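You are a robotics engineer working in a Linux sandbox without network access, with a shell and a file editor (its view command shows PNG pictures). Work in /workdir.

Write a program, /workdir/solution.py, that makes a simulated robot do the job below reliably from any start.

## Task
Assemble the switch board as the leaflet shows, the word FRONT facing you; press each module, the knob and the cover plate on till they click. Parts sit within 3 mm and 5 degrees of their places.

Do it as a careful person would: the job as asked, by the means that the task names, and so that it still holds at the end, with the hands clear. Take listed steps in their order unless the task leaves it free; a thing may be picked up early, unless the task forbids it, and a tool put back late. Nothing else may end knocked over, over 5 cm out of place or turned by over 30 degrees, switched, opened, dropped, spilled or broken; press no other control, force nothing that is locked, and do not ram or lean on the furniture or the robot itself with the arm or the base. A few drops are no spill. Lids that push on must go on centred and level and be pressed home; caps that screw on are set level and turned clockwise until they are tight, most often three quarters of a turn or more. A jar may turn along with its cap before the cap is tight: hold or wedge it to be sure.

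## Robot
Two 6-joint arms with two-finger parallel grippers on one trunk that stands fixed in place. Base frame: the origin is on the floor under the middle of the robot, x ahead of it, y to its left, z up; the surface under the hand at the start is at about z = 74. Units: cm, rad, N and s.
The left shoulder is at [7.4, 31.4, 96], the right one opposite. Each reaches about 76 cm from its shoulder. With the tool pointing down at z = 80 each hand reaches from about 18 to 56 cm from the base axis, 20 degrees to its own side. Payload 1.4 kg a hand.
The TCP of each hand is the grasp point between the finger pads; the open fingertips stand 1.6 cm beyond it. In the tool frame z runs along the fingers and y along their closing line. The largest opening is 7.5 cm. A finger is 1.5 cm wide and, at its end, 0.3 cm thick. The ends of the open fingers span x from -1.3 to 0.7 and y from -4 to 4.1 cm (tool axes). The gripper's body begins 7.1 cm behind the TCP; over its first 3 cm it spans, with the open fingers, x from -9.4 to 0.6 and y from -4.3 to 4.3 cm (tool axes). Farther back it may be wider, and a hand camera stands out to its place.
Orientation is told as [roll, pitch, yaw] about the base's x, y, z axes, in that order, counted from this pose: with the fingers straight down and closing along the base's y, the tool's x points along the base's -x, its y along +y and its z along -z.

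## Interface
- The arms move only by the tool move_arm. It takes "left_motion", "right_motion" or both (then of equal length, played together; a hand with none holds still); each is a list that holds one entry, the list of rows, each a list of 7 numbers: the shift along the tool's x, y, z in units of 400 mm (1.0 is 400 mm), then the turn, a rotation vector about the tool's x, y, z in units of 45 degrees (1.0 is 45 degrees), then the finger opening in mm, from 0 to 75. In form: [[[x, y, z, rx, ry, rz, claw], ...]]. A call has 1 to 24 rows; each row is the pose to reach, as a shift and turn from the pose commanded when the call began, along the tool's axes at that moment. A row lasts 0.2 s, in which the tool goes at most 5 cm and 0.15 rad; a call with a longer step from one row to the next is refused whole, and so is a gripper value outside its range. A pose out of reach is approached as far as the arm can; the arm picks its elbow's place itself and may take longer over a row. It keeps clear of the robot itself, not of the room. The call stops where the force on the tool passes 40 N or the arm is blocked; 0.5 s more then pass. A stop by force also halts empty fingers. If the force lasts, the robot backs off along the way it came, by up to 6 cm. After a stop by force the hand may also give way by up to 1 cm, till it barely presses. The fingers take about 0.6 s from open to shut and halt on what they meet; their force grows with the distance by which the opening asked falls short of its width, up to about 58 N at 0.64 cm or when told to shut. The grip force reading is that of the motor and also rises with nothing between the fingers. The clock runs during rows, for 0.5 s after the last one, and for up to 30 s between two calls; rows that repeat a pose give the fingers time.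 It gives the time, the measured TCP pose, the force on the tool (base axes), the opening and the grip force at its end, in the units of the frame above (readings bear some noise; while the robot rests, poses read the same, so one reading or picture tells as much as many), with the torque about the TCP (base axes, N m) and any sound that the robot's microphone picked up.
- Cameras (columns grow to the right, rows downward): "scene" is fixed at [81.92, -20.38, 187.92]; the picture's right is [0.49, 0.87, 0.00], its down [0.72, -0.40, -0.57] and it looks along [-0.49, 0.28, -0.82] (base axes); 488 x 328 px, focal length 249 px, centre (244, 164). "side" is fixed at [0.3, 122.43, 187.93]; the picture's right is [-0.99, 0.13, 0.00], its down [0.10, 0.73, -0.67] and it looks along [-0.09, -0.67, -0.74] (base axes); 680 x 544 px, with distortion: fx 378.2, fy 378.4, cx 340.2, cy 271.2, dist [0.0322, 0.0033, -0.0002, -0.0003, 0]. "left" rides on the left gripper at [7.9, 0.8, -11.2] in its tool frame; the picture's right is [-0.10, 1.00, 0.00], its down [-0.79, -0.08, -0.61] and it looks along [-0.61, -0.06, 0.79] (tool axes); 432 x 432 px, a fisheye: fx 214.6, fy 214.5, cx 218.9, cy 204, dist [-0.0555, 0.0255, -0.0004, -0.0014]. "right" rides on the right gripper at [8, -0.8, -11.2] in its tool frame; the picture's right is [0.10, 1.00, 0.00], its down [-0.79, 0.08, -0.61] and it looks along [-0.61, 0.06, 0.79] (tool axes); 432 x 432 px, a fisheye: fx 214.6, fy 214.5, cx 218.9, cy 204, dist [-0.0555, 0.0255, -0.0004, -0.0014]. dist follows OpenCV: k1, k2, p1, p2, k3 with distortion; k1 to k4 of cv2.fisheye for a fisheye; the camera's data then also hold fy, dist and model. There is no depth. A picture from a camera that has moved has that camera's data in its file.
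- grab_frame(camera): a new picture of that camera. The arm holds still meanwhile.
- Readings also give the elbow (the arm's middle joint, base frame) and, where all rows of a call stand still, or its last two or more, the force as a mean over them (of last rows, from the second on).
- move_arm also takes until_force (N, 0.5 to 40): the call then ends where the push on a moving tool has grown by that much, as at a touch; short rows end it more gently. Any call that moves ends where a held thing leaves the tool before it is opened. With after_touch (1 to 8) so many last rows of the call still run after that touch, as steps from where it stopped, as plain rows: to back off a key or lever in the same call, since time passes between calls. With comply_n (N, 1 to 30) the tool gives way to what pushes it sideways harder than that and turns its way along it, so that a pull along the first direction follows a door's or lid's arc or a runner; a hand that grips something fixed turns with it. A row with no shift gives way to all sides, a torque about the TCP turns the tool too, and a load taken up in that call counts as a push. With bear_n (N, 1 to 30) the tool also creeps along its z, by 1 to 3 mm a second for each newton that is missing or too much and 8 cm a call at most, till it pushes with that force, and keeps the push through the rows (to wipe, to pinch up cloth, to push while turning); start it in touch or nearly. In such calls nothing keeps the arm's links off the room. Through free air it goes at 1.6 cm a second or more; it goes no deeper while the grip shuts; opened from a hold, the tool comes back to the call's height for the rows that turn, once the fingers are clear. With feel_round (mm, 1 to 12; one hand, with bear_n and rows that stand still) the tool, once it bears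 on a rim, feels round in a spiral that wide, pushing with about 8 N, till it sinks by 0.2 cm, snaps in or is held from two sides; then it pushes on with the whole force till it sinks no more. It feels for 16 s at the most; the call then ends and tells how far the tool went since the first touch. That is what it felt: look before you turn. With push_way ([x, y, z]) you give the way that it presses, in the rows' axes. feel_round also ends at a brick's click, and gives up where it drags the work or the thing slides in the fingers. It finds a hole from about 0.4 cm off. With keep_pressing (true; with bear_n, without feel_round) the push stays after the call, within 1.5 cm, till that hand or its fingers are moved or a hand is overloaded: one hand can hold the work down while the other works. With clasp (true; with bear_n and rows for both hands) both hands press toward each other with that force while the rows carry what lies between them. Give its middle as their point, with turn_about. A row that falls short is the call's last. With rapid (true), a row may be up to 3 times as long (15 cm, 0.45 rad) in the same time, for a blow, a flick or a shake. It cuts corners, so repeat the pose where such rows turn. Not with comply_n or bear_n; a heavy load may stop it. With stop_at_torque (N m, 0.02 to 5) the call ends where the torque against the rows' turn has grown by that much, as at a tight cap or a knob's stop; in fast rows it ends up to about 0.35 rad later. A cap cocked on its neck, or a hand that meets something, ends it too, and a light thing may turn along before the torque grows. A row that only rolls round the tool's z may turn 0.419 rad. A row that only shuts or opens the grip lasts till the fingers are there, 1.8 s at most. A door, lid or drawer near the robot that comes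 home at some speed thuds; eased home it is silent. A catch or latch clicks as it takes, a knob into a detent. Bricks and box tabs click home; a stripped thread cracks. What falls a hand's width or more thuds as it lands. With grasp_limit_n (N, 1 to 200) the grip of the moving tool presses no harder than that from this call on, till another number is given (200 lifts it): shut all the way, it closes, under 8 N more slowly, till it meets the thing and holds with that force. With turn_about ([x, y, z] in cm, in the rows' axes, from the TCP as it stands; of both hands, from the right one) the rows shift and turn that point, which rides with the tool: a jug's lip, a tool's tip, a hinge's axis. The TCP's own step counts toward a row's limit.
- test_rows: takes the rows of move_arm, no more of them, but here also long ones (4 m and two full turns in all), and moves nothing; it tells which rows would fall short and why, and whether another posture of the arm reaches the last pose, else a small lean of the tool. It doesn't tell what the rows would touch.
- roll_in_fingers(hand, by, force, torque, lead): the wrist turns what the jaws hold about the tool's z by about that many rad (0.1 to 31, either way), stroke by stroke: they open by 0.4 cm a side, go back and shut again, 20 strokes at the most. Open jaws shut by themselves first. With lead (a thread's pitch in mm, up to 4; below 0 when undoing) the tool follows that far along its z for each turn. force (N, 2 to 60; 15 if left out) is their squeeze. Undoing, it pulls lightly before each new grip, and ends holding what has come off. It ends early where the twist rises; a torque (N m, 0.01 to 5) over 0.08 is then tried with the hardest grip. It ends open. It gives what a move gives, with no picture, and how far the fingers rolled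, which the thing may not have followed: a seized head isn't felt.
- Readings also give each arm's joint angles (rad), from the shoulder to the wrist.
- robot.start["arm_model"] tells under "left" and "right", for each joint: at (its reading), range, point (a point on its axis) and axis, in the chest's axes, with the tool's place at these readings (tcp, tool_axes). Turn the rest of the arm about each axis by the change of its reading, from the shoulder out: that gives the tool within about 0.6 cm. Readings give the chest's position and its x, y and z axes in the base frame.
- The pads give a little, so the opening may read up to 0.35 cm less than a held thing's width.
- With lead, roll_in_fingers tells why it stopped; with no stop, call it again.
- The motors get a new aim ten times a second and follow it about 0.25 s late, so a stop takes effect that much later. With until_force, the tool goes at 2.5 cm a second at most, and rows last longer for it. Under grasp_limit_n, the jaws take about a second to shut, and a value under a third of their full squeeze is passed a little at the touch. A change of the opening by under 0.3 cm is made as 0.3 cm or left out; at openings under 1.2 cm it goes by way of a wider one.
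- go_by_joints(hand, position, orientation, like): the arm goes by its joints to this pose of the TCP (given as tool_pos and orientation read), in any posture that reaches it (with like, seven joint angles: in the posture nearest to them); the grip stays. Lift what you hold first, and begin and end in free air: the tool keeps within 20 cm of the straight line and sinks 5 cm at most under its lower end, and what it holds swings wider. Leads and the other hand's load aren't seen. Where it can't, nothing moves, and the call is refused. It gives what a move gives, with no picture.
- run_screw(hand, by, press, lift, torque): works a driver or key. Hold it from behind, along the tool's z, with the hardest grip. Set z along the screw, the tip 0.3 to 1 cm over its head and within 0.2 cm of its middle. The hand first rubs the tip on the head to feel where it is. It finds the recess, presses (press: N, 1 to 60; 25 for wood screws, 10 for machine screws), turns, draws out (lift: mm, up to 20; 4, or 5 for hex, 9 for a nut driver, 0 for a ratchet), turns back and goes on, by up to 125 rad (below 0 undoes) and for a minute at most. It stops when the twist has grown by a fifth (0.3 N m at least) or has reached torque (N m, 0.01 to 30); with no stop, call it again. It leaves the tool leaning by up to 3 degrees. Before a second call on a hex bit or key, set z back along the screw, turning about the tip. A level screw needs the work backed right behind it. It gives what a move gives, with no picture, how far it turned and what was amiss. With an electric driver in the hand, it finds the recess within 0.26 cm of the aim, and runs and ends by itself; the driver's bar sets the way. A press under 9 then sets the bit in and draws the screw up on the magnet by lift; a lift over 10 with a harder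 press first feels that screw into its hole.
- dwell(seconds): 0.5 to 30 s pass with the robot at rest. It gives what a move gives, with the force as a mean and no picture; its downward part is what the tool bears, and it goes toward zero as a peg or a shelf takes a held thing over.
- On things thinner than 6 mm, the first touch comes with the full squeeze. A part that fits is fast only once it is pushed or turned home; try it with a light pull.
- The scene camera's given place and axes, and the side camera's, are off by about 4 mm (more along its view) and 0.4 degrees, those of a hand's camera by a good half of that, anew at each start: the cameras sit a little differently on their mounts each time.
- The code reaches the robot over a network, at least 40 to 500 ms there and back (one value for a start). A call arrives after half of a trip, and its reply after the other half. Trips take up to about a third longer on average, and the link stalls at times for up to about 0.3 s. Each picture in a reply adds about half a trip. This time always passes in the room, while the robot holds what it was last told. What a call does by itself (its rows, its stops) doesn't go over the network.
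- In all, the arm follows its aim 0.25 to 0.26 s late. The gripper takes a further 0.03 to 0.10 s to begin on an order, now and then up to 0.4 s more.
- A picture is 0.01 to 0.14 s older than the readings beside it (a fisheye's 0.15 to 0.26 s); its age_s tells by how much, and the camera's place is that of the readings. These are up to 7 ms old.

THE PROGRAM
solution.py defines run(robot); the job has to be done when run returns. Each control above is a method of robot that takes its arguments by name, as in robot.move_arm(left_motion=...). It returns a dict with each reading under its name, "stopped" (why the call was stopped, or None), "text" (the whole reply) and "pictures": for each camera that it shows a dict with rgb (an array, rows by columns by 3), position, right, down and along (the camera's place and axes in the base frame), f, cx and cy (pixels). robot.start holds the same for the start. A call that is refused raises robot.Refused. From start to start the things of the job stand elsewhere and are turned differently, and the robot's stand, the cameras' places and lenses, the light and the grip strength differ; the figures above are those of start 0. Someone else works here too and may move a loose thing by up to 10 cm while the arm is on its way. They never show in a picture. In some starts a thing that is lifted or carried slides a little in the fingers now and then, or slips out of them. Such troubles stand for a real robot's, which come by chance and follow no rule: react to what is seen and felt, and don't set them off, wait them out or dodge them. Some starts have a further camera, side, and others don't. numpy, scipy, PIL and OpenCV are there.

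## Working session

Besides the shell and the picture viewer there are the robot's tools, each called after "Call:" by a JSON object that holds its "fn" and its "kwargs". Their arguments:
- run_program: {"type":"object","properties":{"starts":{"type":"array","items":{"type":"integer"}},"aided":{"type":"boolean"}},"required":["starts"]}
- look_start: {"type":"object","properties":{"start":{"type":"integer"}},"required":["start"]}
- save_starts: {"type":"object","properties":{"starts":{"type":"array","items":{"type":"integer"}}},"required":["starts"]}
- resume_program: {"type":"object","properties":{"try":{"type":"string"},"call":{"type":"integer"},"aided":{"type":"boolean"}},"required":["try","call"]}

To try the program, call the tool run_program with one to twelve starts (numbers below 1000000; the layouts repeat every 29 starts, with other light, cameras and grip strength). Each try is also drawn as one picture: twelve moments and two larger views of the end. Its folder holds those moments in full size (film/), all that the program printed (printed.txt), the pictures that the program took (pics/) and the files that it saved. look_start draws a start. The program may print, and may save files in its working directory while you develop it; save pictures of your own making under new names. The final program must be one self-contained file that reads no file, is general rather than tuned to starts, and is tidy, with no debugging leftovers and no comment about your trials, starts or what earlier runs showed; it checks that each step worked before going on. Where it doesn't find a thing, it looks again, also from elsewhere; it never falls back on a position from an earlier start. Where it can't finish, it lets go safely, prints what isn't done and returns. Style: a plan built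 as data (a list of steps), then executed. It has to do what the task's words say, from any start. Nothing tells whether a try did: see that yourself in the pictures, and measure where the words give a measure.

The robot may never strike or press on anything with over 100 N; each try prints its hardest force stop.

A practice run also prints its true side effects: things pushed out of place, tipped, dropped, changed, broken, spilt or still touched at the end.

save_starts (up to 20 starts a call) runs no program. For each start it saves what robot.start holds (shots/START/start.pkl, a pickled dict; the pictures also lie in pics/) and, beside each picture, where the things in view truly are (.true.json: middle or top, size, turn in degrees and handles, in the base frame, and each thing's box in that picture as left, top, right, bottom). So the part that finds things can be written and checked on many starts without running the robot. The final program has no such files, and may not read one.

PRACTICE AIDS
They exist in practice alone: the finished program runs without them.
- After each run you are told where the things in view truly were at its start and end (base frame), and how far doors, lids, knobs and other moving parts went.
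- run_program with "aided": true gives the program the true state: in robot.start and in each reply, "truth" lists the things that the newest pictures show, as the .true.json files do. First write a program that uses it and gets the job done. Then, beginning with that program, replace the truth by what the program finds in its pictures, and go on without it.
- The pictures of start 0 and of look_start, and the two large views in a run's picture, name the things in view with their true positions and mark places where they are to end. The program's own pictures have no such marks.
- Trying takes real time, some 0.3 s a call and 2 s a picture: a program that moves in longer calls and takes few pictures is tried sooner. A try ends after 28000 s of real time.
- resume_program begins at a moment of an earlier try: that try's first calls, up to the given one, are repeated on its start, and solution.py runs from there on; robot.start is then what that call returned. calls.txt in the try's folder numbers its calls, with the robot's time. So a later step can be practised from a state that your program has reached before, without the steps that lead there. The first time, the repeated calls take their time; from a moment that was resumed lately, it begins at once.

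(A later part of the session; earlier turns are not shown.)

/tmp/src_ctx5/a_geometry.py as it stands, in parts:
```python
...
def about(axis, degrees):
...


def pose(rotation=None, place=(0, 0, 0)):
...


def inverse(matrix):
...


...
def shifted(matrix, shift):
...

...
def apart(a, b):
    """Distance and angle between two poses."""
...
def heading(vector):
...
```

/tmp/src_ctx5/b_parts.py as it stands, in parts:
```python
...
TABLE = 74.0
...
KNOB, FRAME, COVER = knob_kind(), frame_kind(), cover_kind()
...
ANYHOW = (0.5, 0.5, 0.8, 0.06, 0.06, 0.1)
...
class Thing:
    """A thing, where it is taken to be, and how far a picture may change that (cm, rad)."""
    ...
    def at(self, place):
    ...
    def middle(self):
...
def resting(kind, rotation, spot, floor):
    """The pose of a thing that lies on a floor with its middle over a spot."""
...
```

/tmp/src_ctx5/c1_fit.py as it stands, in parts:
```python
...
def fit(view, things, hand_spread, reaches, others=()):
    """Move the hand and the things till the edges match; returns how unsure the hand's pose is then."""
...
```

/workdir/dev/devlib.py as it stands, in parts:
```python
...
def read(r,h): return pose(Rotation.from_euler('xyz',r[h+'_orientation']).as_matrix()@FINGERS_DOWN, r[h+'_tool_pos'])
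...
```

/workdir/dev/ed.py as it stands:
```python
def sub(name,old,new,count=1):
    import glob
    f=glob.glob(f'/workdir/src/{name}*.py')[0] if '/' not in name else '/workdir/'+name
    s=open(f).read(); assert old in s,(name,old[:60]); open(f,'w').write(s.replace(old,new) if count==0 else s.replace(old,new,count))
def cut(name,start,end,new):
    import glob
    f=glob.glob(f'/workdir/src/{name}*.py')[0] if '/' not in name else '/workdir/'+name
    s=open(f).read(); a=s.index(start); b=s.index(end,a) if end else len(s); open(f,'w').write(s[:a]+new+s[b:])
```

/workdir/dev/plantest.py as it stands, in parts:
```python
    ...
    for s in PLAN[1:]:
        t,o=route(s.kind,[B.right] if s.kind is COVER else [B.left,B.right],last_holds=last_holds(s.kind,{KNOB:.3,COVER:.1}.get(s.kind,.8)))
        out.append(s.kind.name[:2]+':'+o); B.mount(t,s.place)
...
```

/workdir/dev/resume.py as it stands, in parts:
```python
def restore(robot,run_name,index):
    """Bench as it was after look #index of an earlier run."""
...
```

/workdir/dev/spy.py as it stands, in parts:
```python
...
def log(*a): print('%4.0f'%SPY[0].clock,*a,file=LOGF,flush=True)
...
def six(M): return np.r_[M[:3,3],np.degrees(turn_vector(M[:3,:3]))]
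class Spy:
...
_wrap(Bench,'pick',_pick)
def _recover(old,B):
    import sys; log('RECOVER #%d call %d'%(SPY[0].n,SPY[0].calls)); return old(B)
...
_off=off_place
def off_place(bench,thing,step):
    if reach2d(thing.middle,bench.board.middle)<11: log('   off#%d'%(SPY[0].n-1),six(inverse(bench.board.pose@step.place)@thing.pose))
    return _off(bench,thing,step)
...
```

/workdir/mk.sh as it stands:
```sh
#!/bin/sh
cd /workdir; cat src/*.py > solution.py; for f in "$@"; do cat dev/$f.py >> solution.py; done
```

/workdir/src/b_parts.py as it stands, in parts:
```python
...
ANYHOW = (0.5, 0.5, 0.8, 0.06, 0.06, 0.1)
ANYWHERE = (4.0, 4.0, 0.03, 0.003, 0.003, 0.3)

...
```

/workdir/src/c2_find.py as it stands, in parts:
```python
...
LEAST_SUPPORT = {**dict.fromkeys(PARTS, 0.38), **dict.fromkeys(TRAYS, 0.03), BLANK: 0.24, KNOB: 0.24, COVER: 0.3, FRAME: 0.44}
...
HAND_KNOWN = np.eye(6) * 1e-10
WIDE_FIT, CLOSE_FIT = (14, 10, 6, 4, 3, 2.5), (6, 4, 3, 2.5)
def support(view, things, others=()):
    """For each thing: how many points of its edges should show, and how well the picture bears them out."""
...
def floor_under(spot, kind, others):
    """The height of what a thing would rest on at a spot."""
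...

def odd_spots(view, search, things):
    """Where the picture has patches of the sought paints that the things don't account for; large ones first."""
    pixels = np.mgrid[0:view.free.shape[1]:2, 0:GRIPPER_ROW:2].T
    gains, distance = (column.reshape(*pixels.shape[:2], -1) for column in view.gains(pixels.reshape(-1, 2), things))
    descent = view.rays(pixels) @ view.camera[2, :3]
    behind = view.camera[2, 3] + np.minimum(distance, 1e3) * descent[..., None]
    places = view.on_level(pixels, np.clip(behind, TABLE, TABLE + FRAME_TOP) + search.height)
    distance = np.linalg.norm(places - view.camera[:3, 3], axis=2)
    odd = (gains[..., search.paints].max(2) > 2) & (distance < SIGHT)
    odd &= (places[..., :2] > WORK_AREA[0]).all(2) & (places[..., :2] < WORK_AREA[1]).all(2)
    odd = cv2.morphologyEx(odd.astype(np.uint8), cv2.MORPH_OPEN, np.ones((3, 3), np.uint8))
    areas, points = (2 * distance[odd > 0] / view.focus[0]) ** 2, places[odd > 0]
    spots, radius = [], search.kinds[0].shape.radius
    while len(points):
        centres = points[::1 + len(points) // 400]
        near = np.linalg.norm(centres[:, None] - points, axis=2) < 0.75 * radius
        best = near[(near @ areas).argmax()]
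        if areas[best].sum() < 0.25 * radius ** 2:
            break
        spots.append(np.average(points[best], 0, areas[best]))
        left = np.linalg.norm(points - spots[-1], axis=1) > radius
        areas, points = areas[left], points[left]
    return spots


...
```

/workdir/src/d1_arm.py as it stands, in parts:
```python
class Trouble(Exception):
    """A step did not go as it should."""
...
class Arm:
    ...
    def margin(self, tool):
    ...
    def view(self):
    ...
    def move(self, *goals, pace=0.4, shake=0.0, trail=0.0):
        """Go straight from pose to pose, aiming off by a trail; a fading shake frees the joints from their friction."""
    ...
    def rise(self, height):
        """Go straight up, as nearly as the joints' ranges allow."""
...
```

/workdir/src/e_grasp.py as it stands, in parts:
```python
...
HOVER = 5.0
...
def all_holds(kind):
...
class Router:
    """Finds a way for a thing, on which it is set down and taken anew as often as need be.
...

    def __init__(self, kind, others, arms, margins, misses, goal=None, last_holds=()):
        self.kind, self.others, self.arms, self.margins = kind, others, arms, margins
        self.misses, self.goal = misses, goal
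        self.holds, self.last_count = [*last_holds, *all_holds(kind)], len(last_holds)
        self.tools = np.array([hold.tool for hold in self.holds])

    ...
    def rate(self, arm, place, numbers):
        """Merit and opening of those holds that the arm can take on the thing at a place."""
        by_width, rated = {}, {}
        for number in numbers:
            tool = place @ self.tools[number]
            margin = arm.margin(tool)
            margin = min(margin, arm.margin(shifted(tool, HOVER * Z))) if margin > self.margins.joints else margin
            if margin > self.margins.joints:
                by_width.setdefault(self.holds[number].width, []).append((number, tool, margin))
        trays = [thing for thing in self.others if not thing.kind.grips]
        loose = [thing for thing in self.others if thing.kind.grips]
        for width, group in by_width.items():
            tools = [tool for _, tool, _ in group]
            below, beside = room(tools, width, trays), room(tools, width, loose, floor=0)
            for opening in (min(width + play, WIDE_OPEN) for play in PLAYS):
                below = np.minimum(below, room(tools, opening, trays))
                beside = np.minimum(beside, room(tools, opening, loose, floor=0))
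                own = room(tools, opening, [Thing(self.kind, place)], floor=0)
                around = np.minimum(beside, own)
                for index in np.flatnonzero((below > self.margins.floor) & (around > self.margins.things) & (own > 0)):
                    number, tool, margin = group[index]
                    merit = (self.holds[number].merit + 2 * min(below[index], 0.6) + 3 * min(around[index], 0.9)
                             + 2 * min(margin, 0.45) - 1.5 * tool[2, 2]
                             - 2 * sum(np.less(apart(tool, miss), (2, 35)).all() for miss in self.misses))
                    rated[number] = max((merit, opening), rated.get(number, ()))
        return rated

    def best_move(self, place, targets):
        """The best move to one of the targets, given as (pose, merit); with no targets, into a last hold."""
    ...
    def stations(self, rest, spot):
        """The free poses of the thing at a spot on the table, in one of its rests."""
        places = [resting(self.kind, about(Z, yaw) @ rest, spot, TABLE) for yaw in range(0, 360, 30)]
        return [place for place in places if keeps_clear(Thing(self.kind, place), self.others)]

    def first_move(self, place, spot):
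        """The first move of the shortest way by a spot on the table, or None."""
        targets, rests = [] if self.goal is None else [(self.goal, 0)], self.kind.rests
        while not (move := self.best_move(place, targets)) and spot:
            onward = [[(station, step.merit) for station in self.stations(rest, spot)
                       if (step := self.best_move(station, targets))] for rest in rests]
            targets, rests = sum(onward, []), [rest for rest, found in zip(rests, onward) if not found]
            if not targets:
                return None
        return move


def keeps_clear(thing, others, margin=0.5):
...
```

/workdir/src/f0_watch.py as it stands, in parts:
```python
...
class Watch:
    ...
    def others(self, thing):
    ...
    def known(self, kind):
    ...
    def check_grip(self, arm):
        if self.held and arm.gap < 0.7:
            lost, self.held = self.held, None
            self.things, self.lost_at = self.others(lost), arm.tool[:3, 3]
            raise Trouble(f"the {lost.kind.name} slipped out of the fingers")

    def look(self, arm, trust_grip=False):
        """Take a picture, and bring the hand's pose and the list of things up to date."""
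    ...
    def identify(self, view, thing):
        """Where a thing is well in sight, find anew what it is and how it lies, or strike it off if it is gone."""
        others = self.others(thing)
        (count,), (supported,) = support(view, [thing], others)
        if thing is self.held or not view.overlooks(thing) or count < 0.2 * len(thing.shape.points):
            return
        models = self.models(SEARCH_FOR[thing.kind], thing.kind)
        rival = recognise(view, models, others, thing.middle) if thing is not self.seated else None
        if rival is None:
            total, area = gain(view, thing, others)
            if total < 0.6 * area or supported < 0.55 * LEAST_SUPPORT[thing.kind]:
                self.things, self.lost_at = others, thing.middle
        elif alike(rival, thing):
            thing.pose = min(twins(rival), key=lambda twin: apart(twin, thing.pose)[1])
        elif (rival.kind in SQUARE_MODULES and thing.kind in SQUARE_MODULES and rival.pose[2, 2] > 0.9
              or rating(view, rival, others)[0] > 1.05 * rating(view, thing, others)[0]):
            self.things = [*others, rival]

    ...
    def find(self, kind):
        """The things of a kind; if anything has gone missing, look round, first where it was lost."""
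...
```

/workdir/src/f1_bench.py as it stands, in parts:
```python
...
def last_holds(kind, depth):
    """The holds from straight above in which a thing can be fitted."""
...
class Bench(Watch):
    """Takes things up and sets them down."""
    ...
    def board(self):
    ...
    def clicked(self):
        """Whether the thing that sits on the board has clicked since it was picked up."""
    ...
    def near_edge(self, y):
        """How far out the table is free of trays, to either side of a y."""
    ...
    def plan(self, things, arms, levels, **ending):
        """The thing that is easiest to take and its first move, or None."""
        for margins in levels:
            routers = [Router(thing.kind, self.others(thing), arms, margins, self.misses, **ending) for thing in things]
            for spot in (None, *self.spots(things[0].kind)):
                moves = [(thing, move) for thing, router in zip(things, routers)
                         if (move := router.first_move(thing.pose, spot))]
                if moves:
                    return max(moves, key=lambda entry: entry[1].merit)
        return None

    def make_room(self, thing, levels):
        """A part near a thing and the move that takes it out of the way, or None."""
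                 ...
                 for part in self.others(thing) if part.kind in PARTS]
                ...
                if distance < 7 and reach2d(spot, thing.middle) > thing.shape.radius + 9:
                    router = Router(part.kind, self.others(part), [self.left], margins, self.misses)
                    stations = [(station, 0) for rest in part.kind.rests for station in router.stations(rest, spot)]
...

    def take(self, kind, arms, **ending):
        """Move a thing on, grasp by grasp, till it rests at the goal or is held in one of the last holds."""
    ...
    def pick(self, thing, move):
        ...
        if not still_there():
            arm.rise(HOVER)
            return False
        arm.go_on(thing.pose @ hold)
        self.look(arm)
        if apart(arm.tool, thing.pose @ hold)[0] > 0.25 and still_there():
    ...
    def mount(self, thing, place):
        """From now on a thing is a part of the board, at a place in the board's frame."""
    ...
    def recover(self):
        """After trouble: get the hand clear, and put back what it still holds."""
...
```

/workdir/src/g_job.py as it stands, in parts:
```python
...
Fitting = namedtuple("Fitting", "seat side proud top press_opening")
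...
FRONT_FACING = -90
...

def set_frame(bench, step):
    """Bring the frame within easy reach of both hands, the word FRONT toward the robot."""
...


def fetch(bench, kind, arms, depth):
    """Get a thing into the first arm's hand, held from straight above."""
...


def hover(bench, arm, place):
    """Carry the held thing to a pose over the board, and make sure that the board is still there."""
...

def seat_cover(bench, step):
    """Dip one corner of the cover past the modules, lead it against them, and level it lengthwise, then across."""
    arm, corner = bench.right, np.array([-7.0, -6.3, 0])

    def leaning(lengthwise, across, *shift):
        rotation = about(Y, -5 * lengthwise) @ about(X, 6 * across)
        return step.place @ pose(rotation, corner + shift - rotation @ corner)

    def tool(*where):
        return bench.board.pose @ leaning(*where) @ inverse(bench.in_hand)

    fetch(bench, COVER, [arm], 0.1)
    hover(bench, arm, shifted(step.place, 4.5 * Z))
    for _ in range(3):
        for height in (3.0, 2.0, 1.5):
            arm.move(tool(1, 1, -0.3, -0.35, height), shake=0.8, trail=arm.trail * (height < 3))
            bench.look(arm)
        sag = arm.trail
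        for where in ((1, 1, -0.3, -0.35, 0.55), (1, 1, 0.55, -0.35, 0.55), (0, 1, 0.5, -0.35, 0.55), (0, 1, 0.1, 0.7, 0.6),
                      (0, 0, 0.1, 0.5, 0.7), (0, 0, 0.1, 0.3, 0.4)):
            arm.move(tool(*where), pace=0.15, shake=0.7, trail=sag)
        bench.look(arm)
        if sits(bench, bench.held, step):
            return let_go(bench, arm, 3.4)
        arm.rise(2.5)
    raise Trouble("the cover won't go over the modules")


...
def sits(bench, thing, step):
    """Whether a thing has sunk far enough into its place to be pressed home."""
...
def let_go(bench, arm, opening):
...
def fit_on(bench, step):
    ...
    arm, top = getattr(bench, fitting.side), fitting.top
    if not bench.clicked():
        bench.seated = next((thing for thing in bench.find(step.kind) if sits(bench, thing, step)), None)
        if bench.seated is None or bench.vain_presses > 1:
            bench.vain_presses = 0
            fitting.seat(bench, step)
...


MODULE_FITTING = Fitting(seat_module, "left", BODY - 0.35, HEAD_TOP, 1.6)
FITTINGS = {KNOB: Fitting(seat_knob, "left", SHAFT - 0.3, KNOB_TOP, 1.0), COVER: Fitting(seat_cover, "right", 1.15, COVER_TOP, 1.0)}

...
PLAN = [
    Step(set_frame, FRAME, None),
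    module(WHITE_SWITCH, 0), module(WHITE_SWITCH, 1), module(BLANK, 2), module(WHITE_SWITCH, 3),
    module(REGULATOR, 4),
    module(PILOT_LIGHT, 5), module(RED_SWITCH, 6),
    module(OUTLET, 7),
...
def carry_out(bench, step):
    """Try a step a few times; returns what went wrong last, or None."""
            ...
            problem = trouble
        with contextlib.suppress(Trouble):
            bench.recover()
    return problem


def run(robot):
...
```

```bash
cd /workdir && cat > /tmp/e10.py <<'EOF'
exec(open('/workdir/dev/ed.py').read())
sub('c2','''def odd_spots(''','''def fallen(view, thing, others):
    """A thing that has slipped from the hand, found by its outline alone; or None."""
    level, tries = about(Z, heading(thing.pose[:3, 0])), []
    for shift in itertools.product((-3.5, -1.7, 0, 1.7, 3.5), repeat=2):
        spot = thing.middle[:2] + shift
        guess = Thing(thing.kind, resting(thing.kind, level, spot, floor_under(spot, thing.kind, others)), TUMBLED)
        fit(view, [guess], HAND_KNOWN, WIDE_FIT, others)
        (count,), (supported,) = support(view, [guess], others)
        tries.append((math.sqrt(count) * supported, supported, guess.pose))
    _, supported, place = max(tries, key=lambda entry: entry[0])
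    return Thing(thing.kind, place, ANYHOW) if supported > 0.7 * LEAST_SUPPORT[thing.kind] else None


def odd_spots(''')
sub('b_','ANYWHERE =','TUMBLED = (2.0, 2.0, 1.0, 0.12, 0.12, 0.15)\nANYWHERE =')
sub('f0','''            raise Trouble(f"the {lost.kind.name} slipped''','''            if lost.kind is COVER:
                found = fallen(arm.view(), lost.at(arm.tool @ self.in_hand), self.things)
                self.things += [found] if found else []
            raise Trouble(f"the {lost.kind.name} slipped''')
sub('f0','if total < 0.6 * area or supported','if total < 0.6 * area and thing.kind is not COVER or supported')
sub('g','fetch(bench, COVER, [arm], 0.1)','fetch(bench, COVER, [arm], 0.2)')
sub('dev/spy.py','def _recover','''_fallen=fallen
def fallen(view,thing,others):
    t=_fallen(view,thing,others); log('fallen',six(thing.pose),t and (six(t.pose),support(view,[t],others))); return t
def _recover''')
sub('f1','''        if arm:
            arm.rise(HOVER)
            self.check_grip(arm)
''','''        if arm:
            with contextlib.suppress(Trouble):
                self.check_grip(arm)
            arm.rise(HOVER)
''')
EOF
python /tmp/e10.py;  ./mk.sh spy resume x3
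```

```text
(no output)
```

Call:
{"fn": "resume_program", "kwargs": {"try": "025_start138", "call": 632}}

```text
start 138: the program ran to its end; ended at 1403 s after 142 calls; force stops 0; side effects: none; picture: runs/031_start138/film.png
truly, at the start (base frame, cm): switch board frame middle [53.5, -10.2, 76.0], turned 164.0 degrees; white switch module middle [52.8, 19.8, 76.1], turned -90.0 degrees; white switch module middle [40.2, 32.4, 75.1], turned -84.0 degrees; black blank module middle [44.5, 5.7, 75.4], turned 93.0 degrees; white switch module middle [52.8, 7.8, 76.1], turned -90.0 degrees; fan regulator module middle [61.0, 24.8, 76.5], turned -90.0 degrees; green pilot light module middle [61.7, 11.4, 75.4], turned -89.0 degrees; red switch module middle [49.6, 12.1, 75.5], turned 96.0 degrees; three-pin outlet module middle [61.0, 16.3, 76.0], turned -90.0 degrees; white switch module middle [45.3, 16.3, 75.5], turned -60.0 degrees; black blank module middle [49.7, 27.8, 75.4], turned 77.0 degrees; round fan knob middle [61.0, 7.8, 75.2], turned -90.0 degrees; brown cover plate middle [53.3, -36.6, 76.6], turned -88.0 degrees; yellow t-shirt middle [40.4, 66.7, 76.8], its own corners (two of the hem, then the upper outer ends) [[38.1, 61.6, 74.1], [32.6, 71.8, 74.2], [32.2, 71.1, 74.2], [45.1, 64.3, 74.1]], the middle of its top edge [46.2, 71.5, 74.5], 19% lying open; cover tray middle [53.3, -36.6, 75.1], turned -88.0 degrees; module tray middle [52.8, 16.8, 74.7], turned -90.0 degrees
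truly, at the end (base frame, cm): switch board frame middle [31.5, 6.5, 76.0], turned -90.0 degrees; white switch module middle [35.4, 12.1, 77.6], turned -90.0 degrees; white switch module middle [27.6, 3.2, 77.6], turned 90.0 degrees; black blank module middle [35.3, 7.6, 77.5], turned 90.0 degrees; white switch module middle [35.3, 5.4, 77.6], turned -90.0 degrees; fan regulator module middle [35.3, 2.0, 78.0], turned 89.0 degrees; green pilot light module middle [27.7, 12.2, 77.4], turned 90.0 degrees; red switch module middle [27.7, 9.9, 77.6], turned 89.0 degrees; three-pin outlet module middle [27.7, 6.6, 77.5], turned -90.0 degrees; white switch module middle [35.4, 9.9, 77.6], turned 90.0 degrees; black blank module middle [27.6, 0.9, 77.5], turned 90.0 degrees; round fan knob middle [35.3, 2.0, 80.0], turned -127.0 degrees; brown cover plate middle [31.5, 6.5, 78.4], turned -90.0 degrees; yellow t-shirt middle [40.4, 66.7, 76.8], its own corners (two of the hem, then the upper outer ends) [[38.1, 61.6, 74.1], [32.6, 71.8, 74.2], [32.2, 71.1, 74.2], [45.1, 64.3, 74.1]], the middle of its top edge [46.2, 71.5, 74.5], 19% lying open; cover tray middle [53.3, -36.6, 75.1], turned -88.0 degrees; module tray middle [52.8, 16.8, 74.7], turned -90.0 degrees
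```

```bash
cd /workdir && cut -c1-170 runs/031_start138/log.txt | head -40
```

```text
   0 pick? cover [ 53.  -37.2  76.6] up [-0.  0.  1.] right tilt 0 w 2.88 open 5.1 merit 6.2 last #0 call 0
1154     True 2.93 [-0.01  0.02 -0.38 -0.28  0.21 -0.05]
1162 DROP (1.5, 1.0, 0.5)
1167 fallen [32.82  7.44 83.35  1.08  0.68 89.1 ] (array([32.49,  7.51, 79.87, -6.49,  5.31, 89.1 ]), (array([322]), array([0.55])))
1167 TROUBLE the cover slipped out of the fingers
1167 RECOVER #5 call 21
1172    off#4 [ 1.35 -1.15  1.82 -0.57  7.12 -0.08]
1172 pick? cover [32.5  7.6 80.3] up [-0.1 -0.   1. ] right tilt -2 w 2.88 open 5.1 merit 11.2 [ 29.31 -28.  ] #5 call 22
1187     True 2.93 [-0.07 -0.03 -0.17 -0.3  -0.26  0.18]
1200 pick? cover [ 29.4 -28.1  74.4] up [0. 0. 1.] right tilt 0 w 2.88 open 5.1 merit 5.5 last #12 call 40
1221     True 2.93 [ 0.08  0.07  0.13  0.58 -1.53  0.25]
1225    call 51 stopped in row 12 (right hand): the held thing left the tool; the commanded pose is now the measured one ['stopped in row 12 (right hand): the held thing 
1225 TROUBLE the right arm was stopped short
1225 RECOVER #16 call 51
1225 fallen [ 29.88 -21.94  80.82  -1.26  -0.   -57.18] (array([ 29.72, -23.53,  74.6 ,   0.59,  -6.35, -64.19]), (array([278]), array([0.37])))
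1225 TROUBLE the cover slipped out of the fingers
1229 pick? cover [ 29.7 -23.5  75. ] up [0.1 0.1 1. ] right tilt 5 w 2.88 open 5.1 merit 6.2 last #16 call 53
1252     True 2.93 [-0.06 -0.05 -0.04 -0.54  0.65 -0.15]
1264 DROP (8.0, -18.0, 0.0)
1268 fallen [ 39.05 -12.17  82.55  -1.12   1.1   88.69] (array([ 39.19, -12.75,  73.93,  -2.15,  -4.25,  92.77]), (array([376]), array([0.42])))
1268 TROUBLE the cover slipped out of the fingers
1268 RECOVER #22 call 73
1272 pick? cover [ 39.2 -12.8  74.3] up [ 0.  -0.1  1. ] right tilt -4 w 2.41 open 4.6 merit 11.8 [ 29.5 -28. ] #22 call 74
1291     False 4.65 
1291 pick? cover [ 39.1 -12.5  74.2] up [-0.  -0.1  1. ] right tilt -8 w 2.41 open 4.6 merit 11.8 [ 29.41 -28.  ] #27 call 86
1306     True 2.46 [-0.    0.08 -0.16  0.17 -0.64 -0.32]
1317 pick? cover [ 29.7 -28.3  74.4] up [-0.  0.  1.] right tilt 0 w 2.88 open 5.1 merit 5.5 last #34 call 104
1332     True 2.9 [-0.04  0.   -0.24 -0.02 -2.73  0.02]
1376    off#42 [ 0.06  0.1   0.54 -0.89  0.36 -0.27]
1382    off#42 [ 0.11  0.26  0.56 -0.79  0.3  -0.3 ]
1391    call 137 None ['heard: snap'] [0.4, 0.4, 21.8]
1393 press 1 3 [ 0.04  0.04 -0.05 -0.17 -0.25  0.07]
1395 MOUNT cover [ 0.11  0.26  0.56 -0.79  0.3  -0.3 ] board [ 31.22   6.32 -90.88] #43 call 139
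1395 RESULT None
```

```bash
cd /workdir && cat > /tmp/t.py <<'EOF'
exec(open('dev/load.py').read())
class R: pass
r=R(); r.start=pickle.load(open(f'shots/1/start.pkl','rb')); B=Bench(r,[s.kind for s in PLAN])
h=last_holds(COVER,.35)[0].tool
for fx,fy,yaw in ((31,6.3,-90),(30,7,-90),(33,9,-90),(29,4,-90),(33,7,-95),(33,7,-85)):
  P=pose(about(Z,yaw),(fx,fy,74))@PLAN[-1].place
  print((fx,fy,yaw),[(a,b,[round(float(B.right.margin(P@pose(about(Y,-a)@about(X,b),(0,0,z))@h)),2) for z in (1.5,4.5)]) for a,b in ((0,0),(5,8),(0,8),(5,-8),(0,-8))])
EOF
python /tmp/t.py
```

```text
(31, 6.3, -90) [(0, 0, [0.46, 0.37]), (5, 8, [0.44, 0.35]), (0, 8, [0.3, 0.2]), (5, -8, [0.74, 0.64]), (0, -8, [0.6, 0.51])]
(30, 7, -90) [(0, 0, [0.46, 0.36]), (5, 8, [0.45, 0.35]), (0, 8, [0.3, 0.2]), (5, -8, [0.73, 0.64]), (0, -8, [0.59, 0.5])]
(33, 9, -90) [(0, 0, [0.26, 0.15]), (5, 8, [0.23, 0.12]), (0, 8, [-0.26, -0.26]), (5, -8, [0.62, 0.53]), (0, -8, [0.47, 0.37])]
(29, 4, -90) [(0, 0, [0.57, 0.48]), (5, 8, [0.55, 0.46]), (0, 8, [0.43, 0.34]), (5, -8, [0.82, 0.72]), (0, -8, [0.7, 0.6])]
(33, 7, -95) [(0, 0, [0.38, 0.28]), (5, 8, [0.38, 0.28]), (0, 8, [0.2, 0.08]), (5, -8, [0.67, 0.57]), (0, -8, [0.52, 0.43])]
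(33, 7, -85) [(0, 0, [0.4, 0.3]), (5, 8, [0.34, 0.23]), (0, 8, [0.17, 0.06]), (5, -8, [0.71, 0.61]), (0, -8, [0.58, 0.48])]
```

```bash
cd /workdir && cat > /tmp/e11.py <<'EOF'
exec(open('/workdir/dev/ed.py').read())
cut('g','def seat_cover(','def off_place','''def seat_cover(bench, step):
    """Dip a corner of the cover past the modules, then its long side, lead it against them and let it tip home."""
    arm, corner = bench.right, np.array([-7.0, 6.3, 0])

    def tool(share, *shift):
        rotation = about(Y, -5 * share) @ about(X, -8)
        return bench.board.pose @ step.place @ pose(rotation, corner + shift - rotation @ corner) @ inverse(bench.in_hand)

    fetch(bench, COVER, [arm], 0.35)
    hover(bench, arm, shifted(step.place, 4.5 * Z))
    for _ in range(3):
        arm.move(tool(1, -0.3, 0.35, 3.0), shake=0.8)
        for height in (2.0, 1.5):
            bench.look(arm)
            arm.move(tool(1, -0.3, 0.35, height), shake=0.8, trail=arm.trail)
        bench.look(arm)
        sag = arm.trail
        for share, x, y in ((1, -0.3, 0.35), (1, 0.55, 0.35), (0, 0.5, 0.35), (0, 0.1, -0.7)):
            arm.move(tool(share, x, y, 0.5), pace=0.15, shake=0.7, trail=sag)
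        bench.look(arm)
        if sits(bench, bench.held, step):
            return let_go(bench, arm, 3.6)
        arm.rise(2.5)
    raise Trouble("the cover won't go over the modules")


''')
sub('g','Fitting(seat_cover, "right", 1.15,','Fitting(seat_cover, "right", 1.8,')
sub('dev/plantest.py','COVER:.1','COVER:.35')
# router knows the thing's present shape
sub('e_','''    def __init__(self, kind, others, arms, margins, misses, goal=None, last_holds=()):
        self.kind, self.others, self.arms, self.margins = kind, others, arms, margins
        self.misses, self.goal = misses, goal
        self.holds, self.last_count = [*last_holds, *all_holds(kind)], len(last_holds)''','''    def __init__(self, thing, others, arms, margins, misses, goal=None, last_holds=()):
        self.thing, self.others, self.arms, self.margins = thing, others, arms, margins
        self.misses, self.goal = misses, goal
        self.holds, self.last_count = [*last_holds, *all_holds(thing.kind)], len(last_holds)''')
sub('e_','[Thing(self.kind, place)], floor=0)','[self.thing.at(place)], floor=0)')
sub('e_','resting(self.kind, about','resting(self.thing.kind, about')
sub('e_','keeps_clear(Thing(self.kind, place), self.others)','keeps_clear(self.thing.at(place), self.others)')
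sub('e_','''    def first_move(self, place, spot):''','''    def first_move(self, spot):''')
sub('e_','self.kind.rests','self.thing.kind.rests')
sub('e_','while not (move := self.best_move(place, targets)) and spot','while not (move := self.best_move(self.thing.pose, targets)) and spot')
sub('f1','Router(thing.kind, self.others(thing)','Router(thing, self.others(thing)')
sub('f1','''                moves = [(thing, move) for thing, router in zip(things, routers)
                         if (move := router.first_move(thing.pose, spot))]''','''                moves = [(router.thing, move) for router in routers if (move := router.first_move(spot))]''')
sub('f1','Router(part.kind, self.others(part)','Router(part, self.others(part)')
cut('g','def set_frame(','def fetch','''def set_frame(bench, step, tolerance=(2.0, 3.0)):
    """Bring the frame within easy reach of both hands, the word FRONT toward the robot."""
    frame = bench.find(FRAME)[0]
    goals = [pose(about(Z, FRONT_FACING), (min(bench.near_edge(y) - 8.8, 32), y, TABLE)) for y in (7, 5, 9, 3, 11)]
    goal = max(goals, key=lambda goal: (keeps_clear(frame.at(goal), bench.others(frame)), goal[0, 3] > 29))
    for _ in range(3):
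        if np.less(apart(bench.find(FRAME)[0].pose, goal), tolerance).all():
            return
        bench.take(FRAME, [bench.left, bench.right], goal=goal)
    raise Trouble("the frame won't stay in its place")


''')
sub('g','''    if not bench.clicked():
        bench.seated = next(''','''    if not bench.clicked():
        with contextlib.suppress(Trouble):
            set_frame(bench, step, tolerance=(5.0, 7.0))
        bench.seated = next(''')
EOF
python /tmp/e11.py; grep -n "self.kind" src/e_grasp.py; cat > dev/x1.py <<'EOF'

RUN,LOOK=open('/workdir/dev/which').read().split()[:2]
def run(robot):
    robot=Spy(robot); B=restore(robot,RUN,int(LOOK))
    for t in B.known(KNOB): B.mount(t,PLAN[-2].place)
    for arm in (B.left,B.right): arm.aim_is_sure=False
    step=PLAN[-1]
    for k in range(4):
        try:
            seat_cover(B,step); B.busy.rise(2); B.look(B.busy); B.look(B.busy); log('LIES'); off_place(B,B.seated,step); tr=SPY[0].truth
            if tr: log([(t['name'][:5],t['middle']) for t in tr if 'cover plate' in t['name'] or 'frame' in t['name']])
        except Trouble: B.recover()
        break
    print(carry_out(B,step))
EOF
./mk.sh spy resume x1
```

```text
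(no output)
```

Call:
{"fn": "resume_program", "kwargs": {"try": "025_start138", "call": 632}}

```text
start 138: the program ran to its end; ended at 1210 s after 42 calls; force stops 0; side effects: none; picture: runs/032_start138/film.png
truly, at the start (base frame, cm): switch board frame middle [53.5, -10.2, 76.0], turned 164.0 degrees; white switch module middle [52.8, 19.8, 76.1], turned -90.0 degrees; white switch module middle [40.2, 32.4, 75.1], turned -84.0 degrees; black blank module middle [44.5, 5.7, 75.4], turned 93.0 degrees; white switch module middle [52.8, 7.8, 76.1], turned -90.0 degrees; fan regulator module middle [61.0, 24.8, 76.5], turned -90.0 degrees; green pilot light module middle [61.7, 11.4, 75.4], turned -89.0 degrees; red switch module middle [49.6, 12.1, 75.5], turned 96.0 degrees; three-pin outlet module middle [61.0, 16.3, 76.0], turned -90.0 degrees; white switch module middle [45.3, 16.3, 75.5], turned -60.0 degrees; black blank module middle [49.7, 27.8, 75.4], turned 77.0 degrees; round fan knob middle [61.0, 7.8, 75.2], turned -90.0 degrees; brown cover plate middle [53.3, -36.6, 76.6], turned -88.0 degrees; yellow t-shirt middle [40.4, 66.7, 76.8], its own corners (two of the hem, then the upper outer ends) [[38.1, 61.6, 74.1], [32.6, 71.8, 74.2], [32.2, 71.1, 74.2], [45.1, 64.3, 74.1]], the middle of its top edge [46.2, 71.5, 74.5], 19% lying open; cover tray middle [53.3, -36.6, 75.1], turned -88.0 degrees; module tray middle [52.8, 16.8, 74.7], turned -90.0 degrees
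truly, at the end (base frame, cm): switch board frame middle [31.5, 6.5, 76.0], turned -90.0 degrees; white switch module middle [35.4, 12.1, 77.6], turned -90.0 degrees; white switch module middle [27.6, 3.1, 77.6], turned 90.0 degrees; black blank module middle [35.3, 7.6, 77.5], turned 90.0 degrees; white switch module middle [35.3, 5.3, 77.6], turned -90.0 degrees; fan regulator module middle [35.3, 2.0, 78.0], turned 89.0 degrees; green pilot light module middle [27.7, 12.1, 77.4], turned 90.0 degrees; red switch module middle [27.6, 9.9, 77.6], turned 89.0 degrees; three-pin outlet module middle [27.6, 6.5, 77.5], turned -90.0 degrees; white switch module middle [35.3, 9.8, 77.6], turned 90.0 degrees; black blank module middle [27.6, 0.9, 77.5], turned 90.0 degrees; round fan knob middle [35.3, 2.0, 80.0], turned -127.0 degrees; brown cover plate middle [31.5, 6.5, 78.4], turned -90.0 degrees; module tray middle [52.8, 16.8, 74.7], turned -90.0 degrees; yellow t-shirt middle [40.4, 66.7, 76.8], its own corners (two of the hem, then the upper outer ends) [[38.1, 61.6, 74.1], [32.6, 71.8, 74.2], [32.2, 71.1, 74.2], [45.1, 64.3, 74.1]], the middle of its top edge [46.2, 71.5, 74.5], 19% lying open
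None
```

```bash
cd /workdir && cut -c1-170 runs/032_start138/log.txt | head -40;  python dev/cov.py 032_start138 4,23 | sed 's/sup.*//; s/tool.*pred/pred/' | tr -s ' '
```

```text
   0 pick? cover [ 53.  -37.2  76.6] up [-0.  0.  1.] right tilt 0 w 2.88 open 5.1 merit 6.2 last #0 call 0
1154     True 2.93 [-0.04  0.02 -0.07 -0.33  0.57 -0.13]
1188    off#8 [ 0.12 -0.08  1.26 -7.01  0.33 -0.  ]
1194 LIES
1194    off#10 [ 0.08 -0.08  1.6  -9.63 -0.84  0.43]
1194    off#10 [ 0.08 -0.08  1.6  -9.63 -0.84  0.43]
1199    off#11 [ 0.1  -0.14  1.63 -9.27 -0.4   0.26]
1206    call 39 None ['heard: snap'] [0.7, 2.8, 15.9]
1208 press 1 2 [ 0.03  0.32 -0.05 -0.71 -0.03  0.01]
1210 MOUNT cover [ 0.1  -0.14  1.63 -9.27 -0.4   0.26] board [ 31.36   6.2  -91.16] #12 call 41
4 1159 cover [-0.03 -0.21 3.82 0.96 -0.27 -0.16] board [ 31.31 6.17 74.06 -90.75] pred [-0.2 -0.05 5.9 ] 
5 1166 cover [-0.63 0.56 4.04 -7.18 -4.44 0.02] board [ 31.45 6.23 74.02 -91.17] pred [-0.9 0.84 5.72] 
6 1169 cover [-0.45 0.27 3.46 -8.52 -5.02 -0.37] board [ 31.46 6.25 74.02 -91.15] pred [-0.76 0.7 5.07] 
7 1173 cover [-0.38 0.28 3.22 -8.05 -4.87 -0.05] board [ 31.42 6.25 74.02 -91.16] pred [-0.67 0.77 4.85] 
8 1188 cover [ 0.12 -0.08 1.26 -7.01 0.33 -0. ] board [ 31.5 6.19 74.02 -91.24] pred [-0.15 0.25 2.9 ] 
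9 1194 cover [ 0.09 -0.08 1.45 -8.71 -0.57 0.46] board [ 31.36 6.21 74.02 -91.2 ] pred [-0.16 0.22 6.77] 
10 1194 cover [ 0.08 -0.08 1.6 -9.63 -0.84 0.43] board [ 31.34 6.22 74.02 -91.25] pred [-0.18 0.08 6.75] 
11 1197 cover [ 0.1 -0.14 1.63 -9.27 -0.4 0.26] board [ 31.36 6.2 74.02 -91.16] pred [-0. 0.03 6.57] 
```

```bash
cd /workdir && cat > /tmp/e12.py <<'EOF'
exec(open('/workdir/dev/ed.py').read())
sub('g','''            return let_go(bench, arm, 3.6)
''','''            let_go(bench, arm, 3.6)
            bench.seated.pose = bench.board.pose @ shifted(step.place, 0.6 * Z)
            return
''')
EOF
python /tmp/e12.py; ./mk.sh spy
```

```text
(no output)
```

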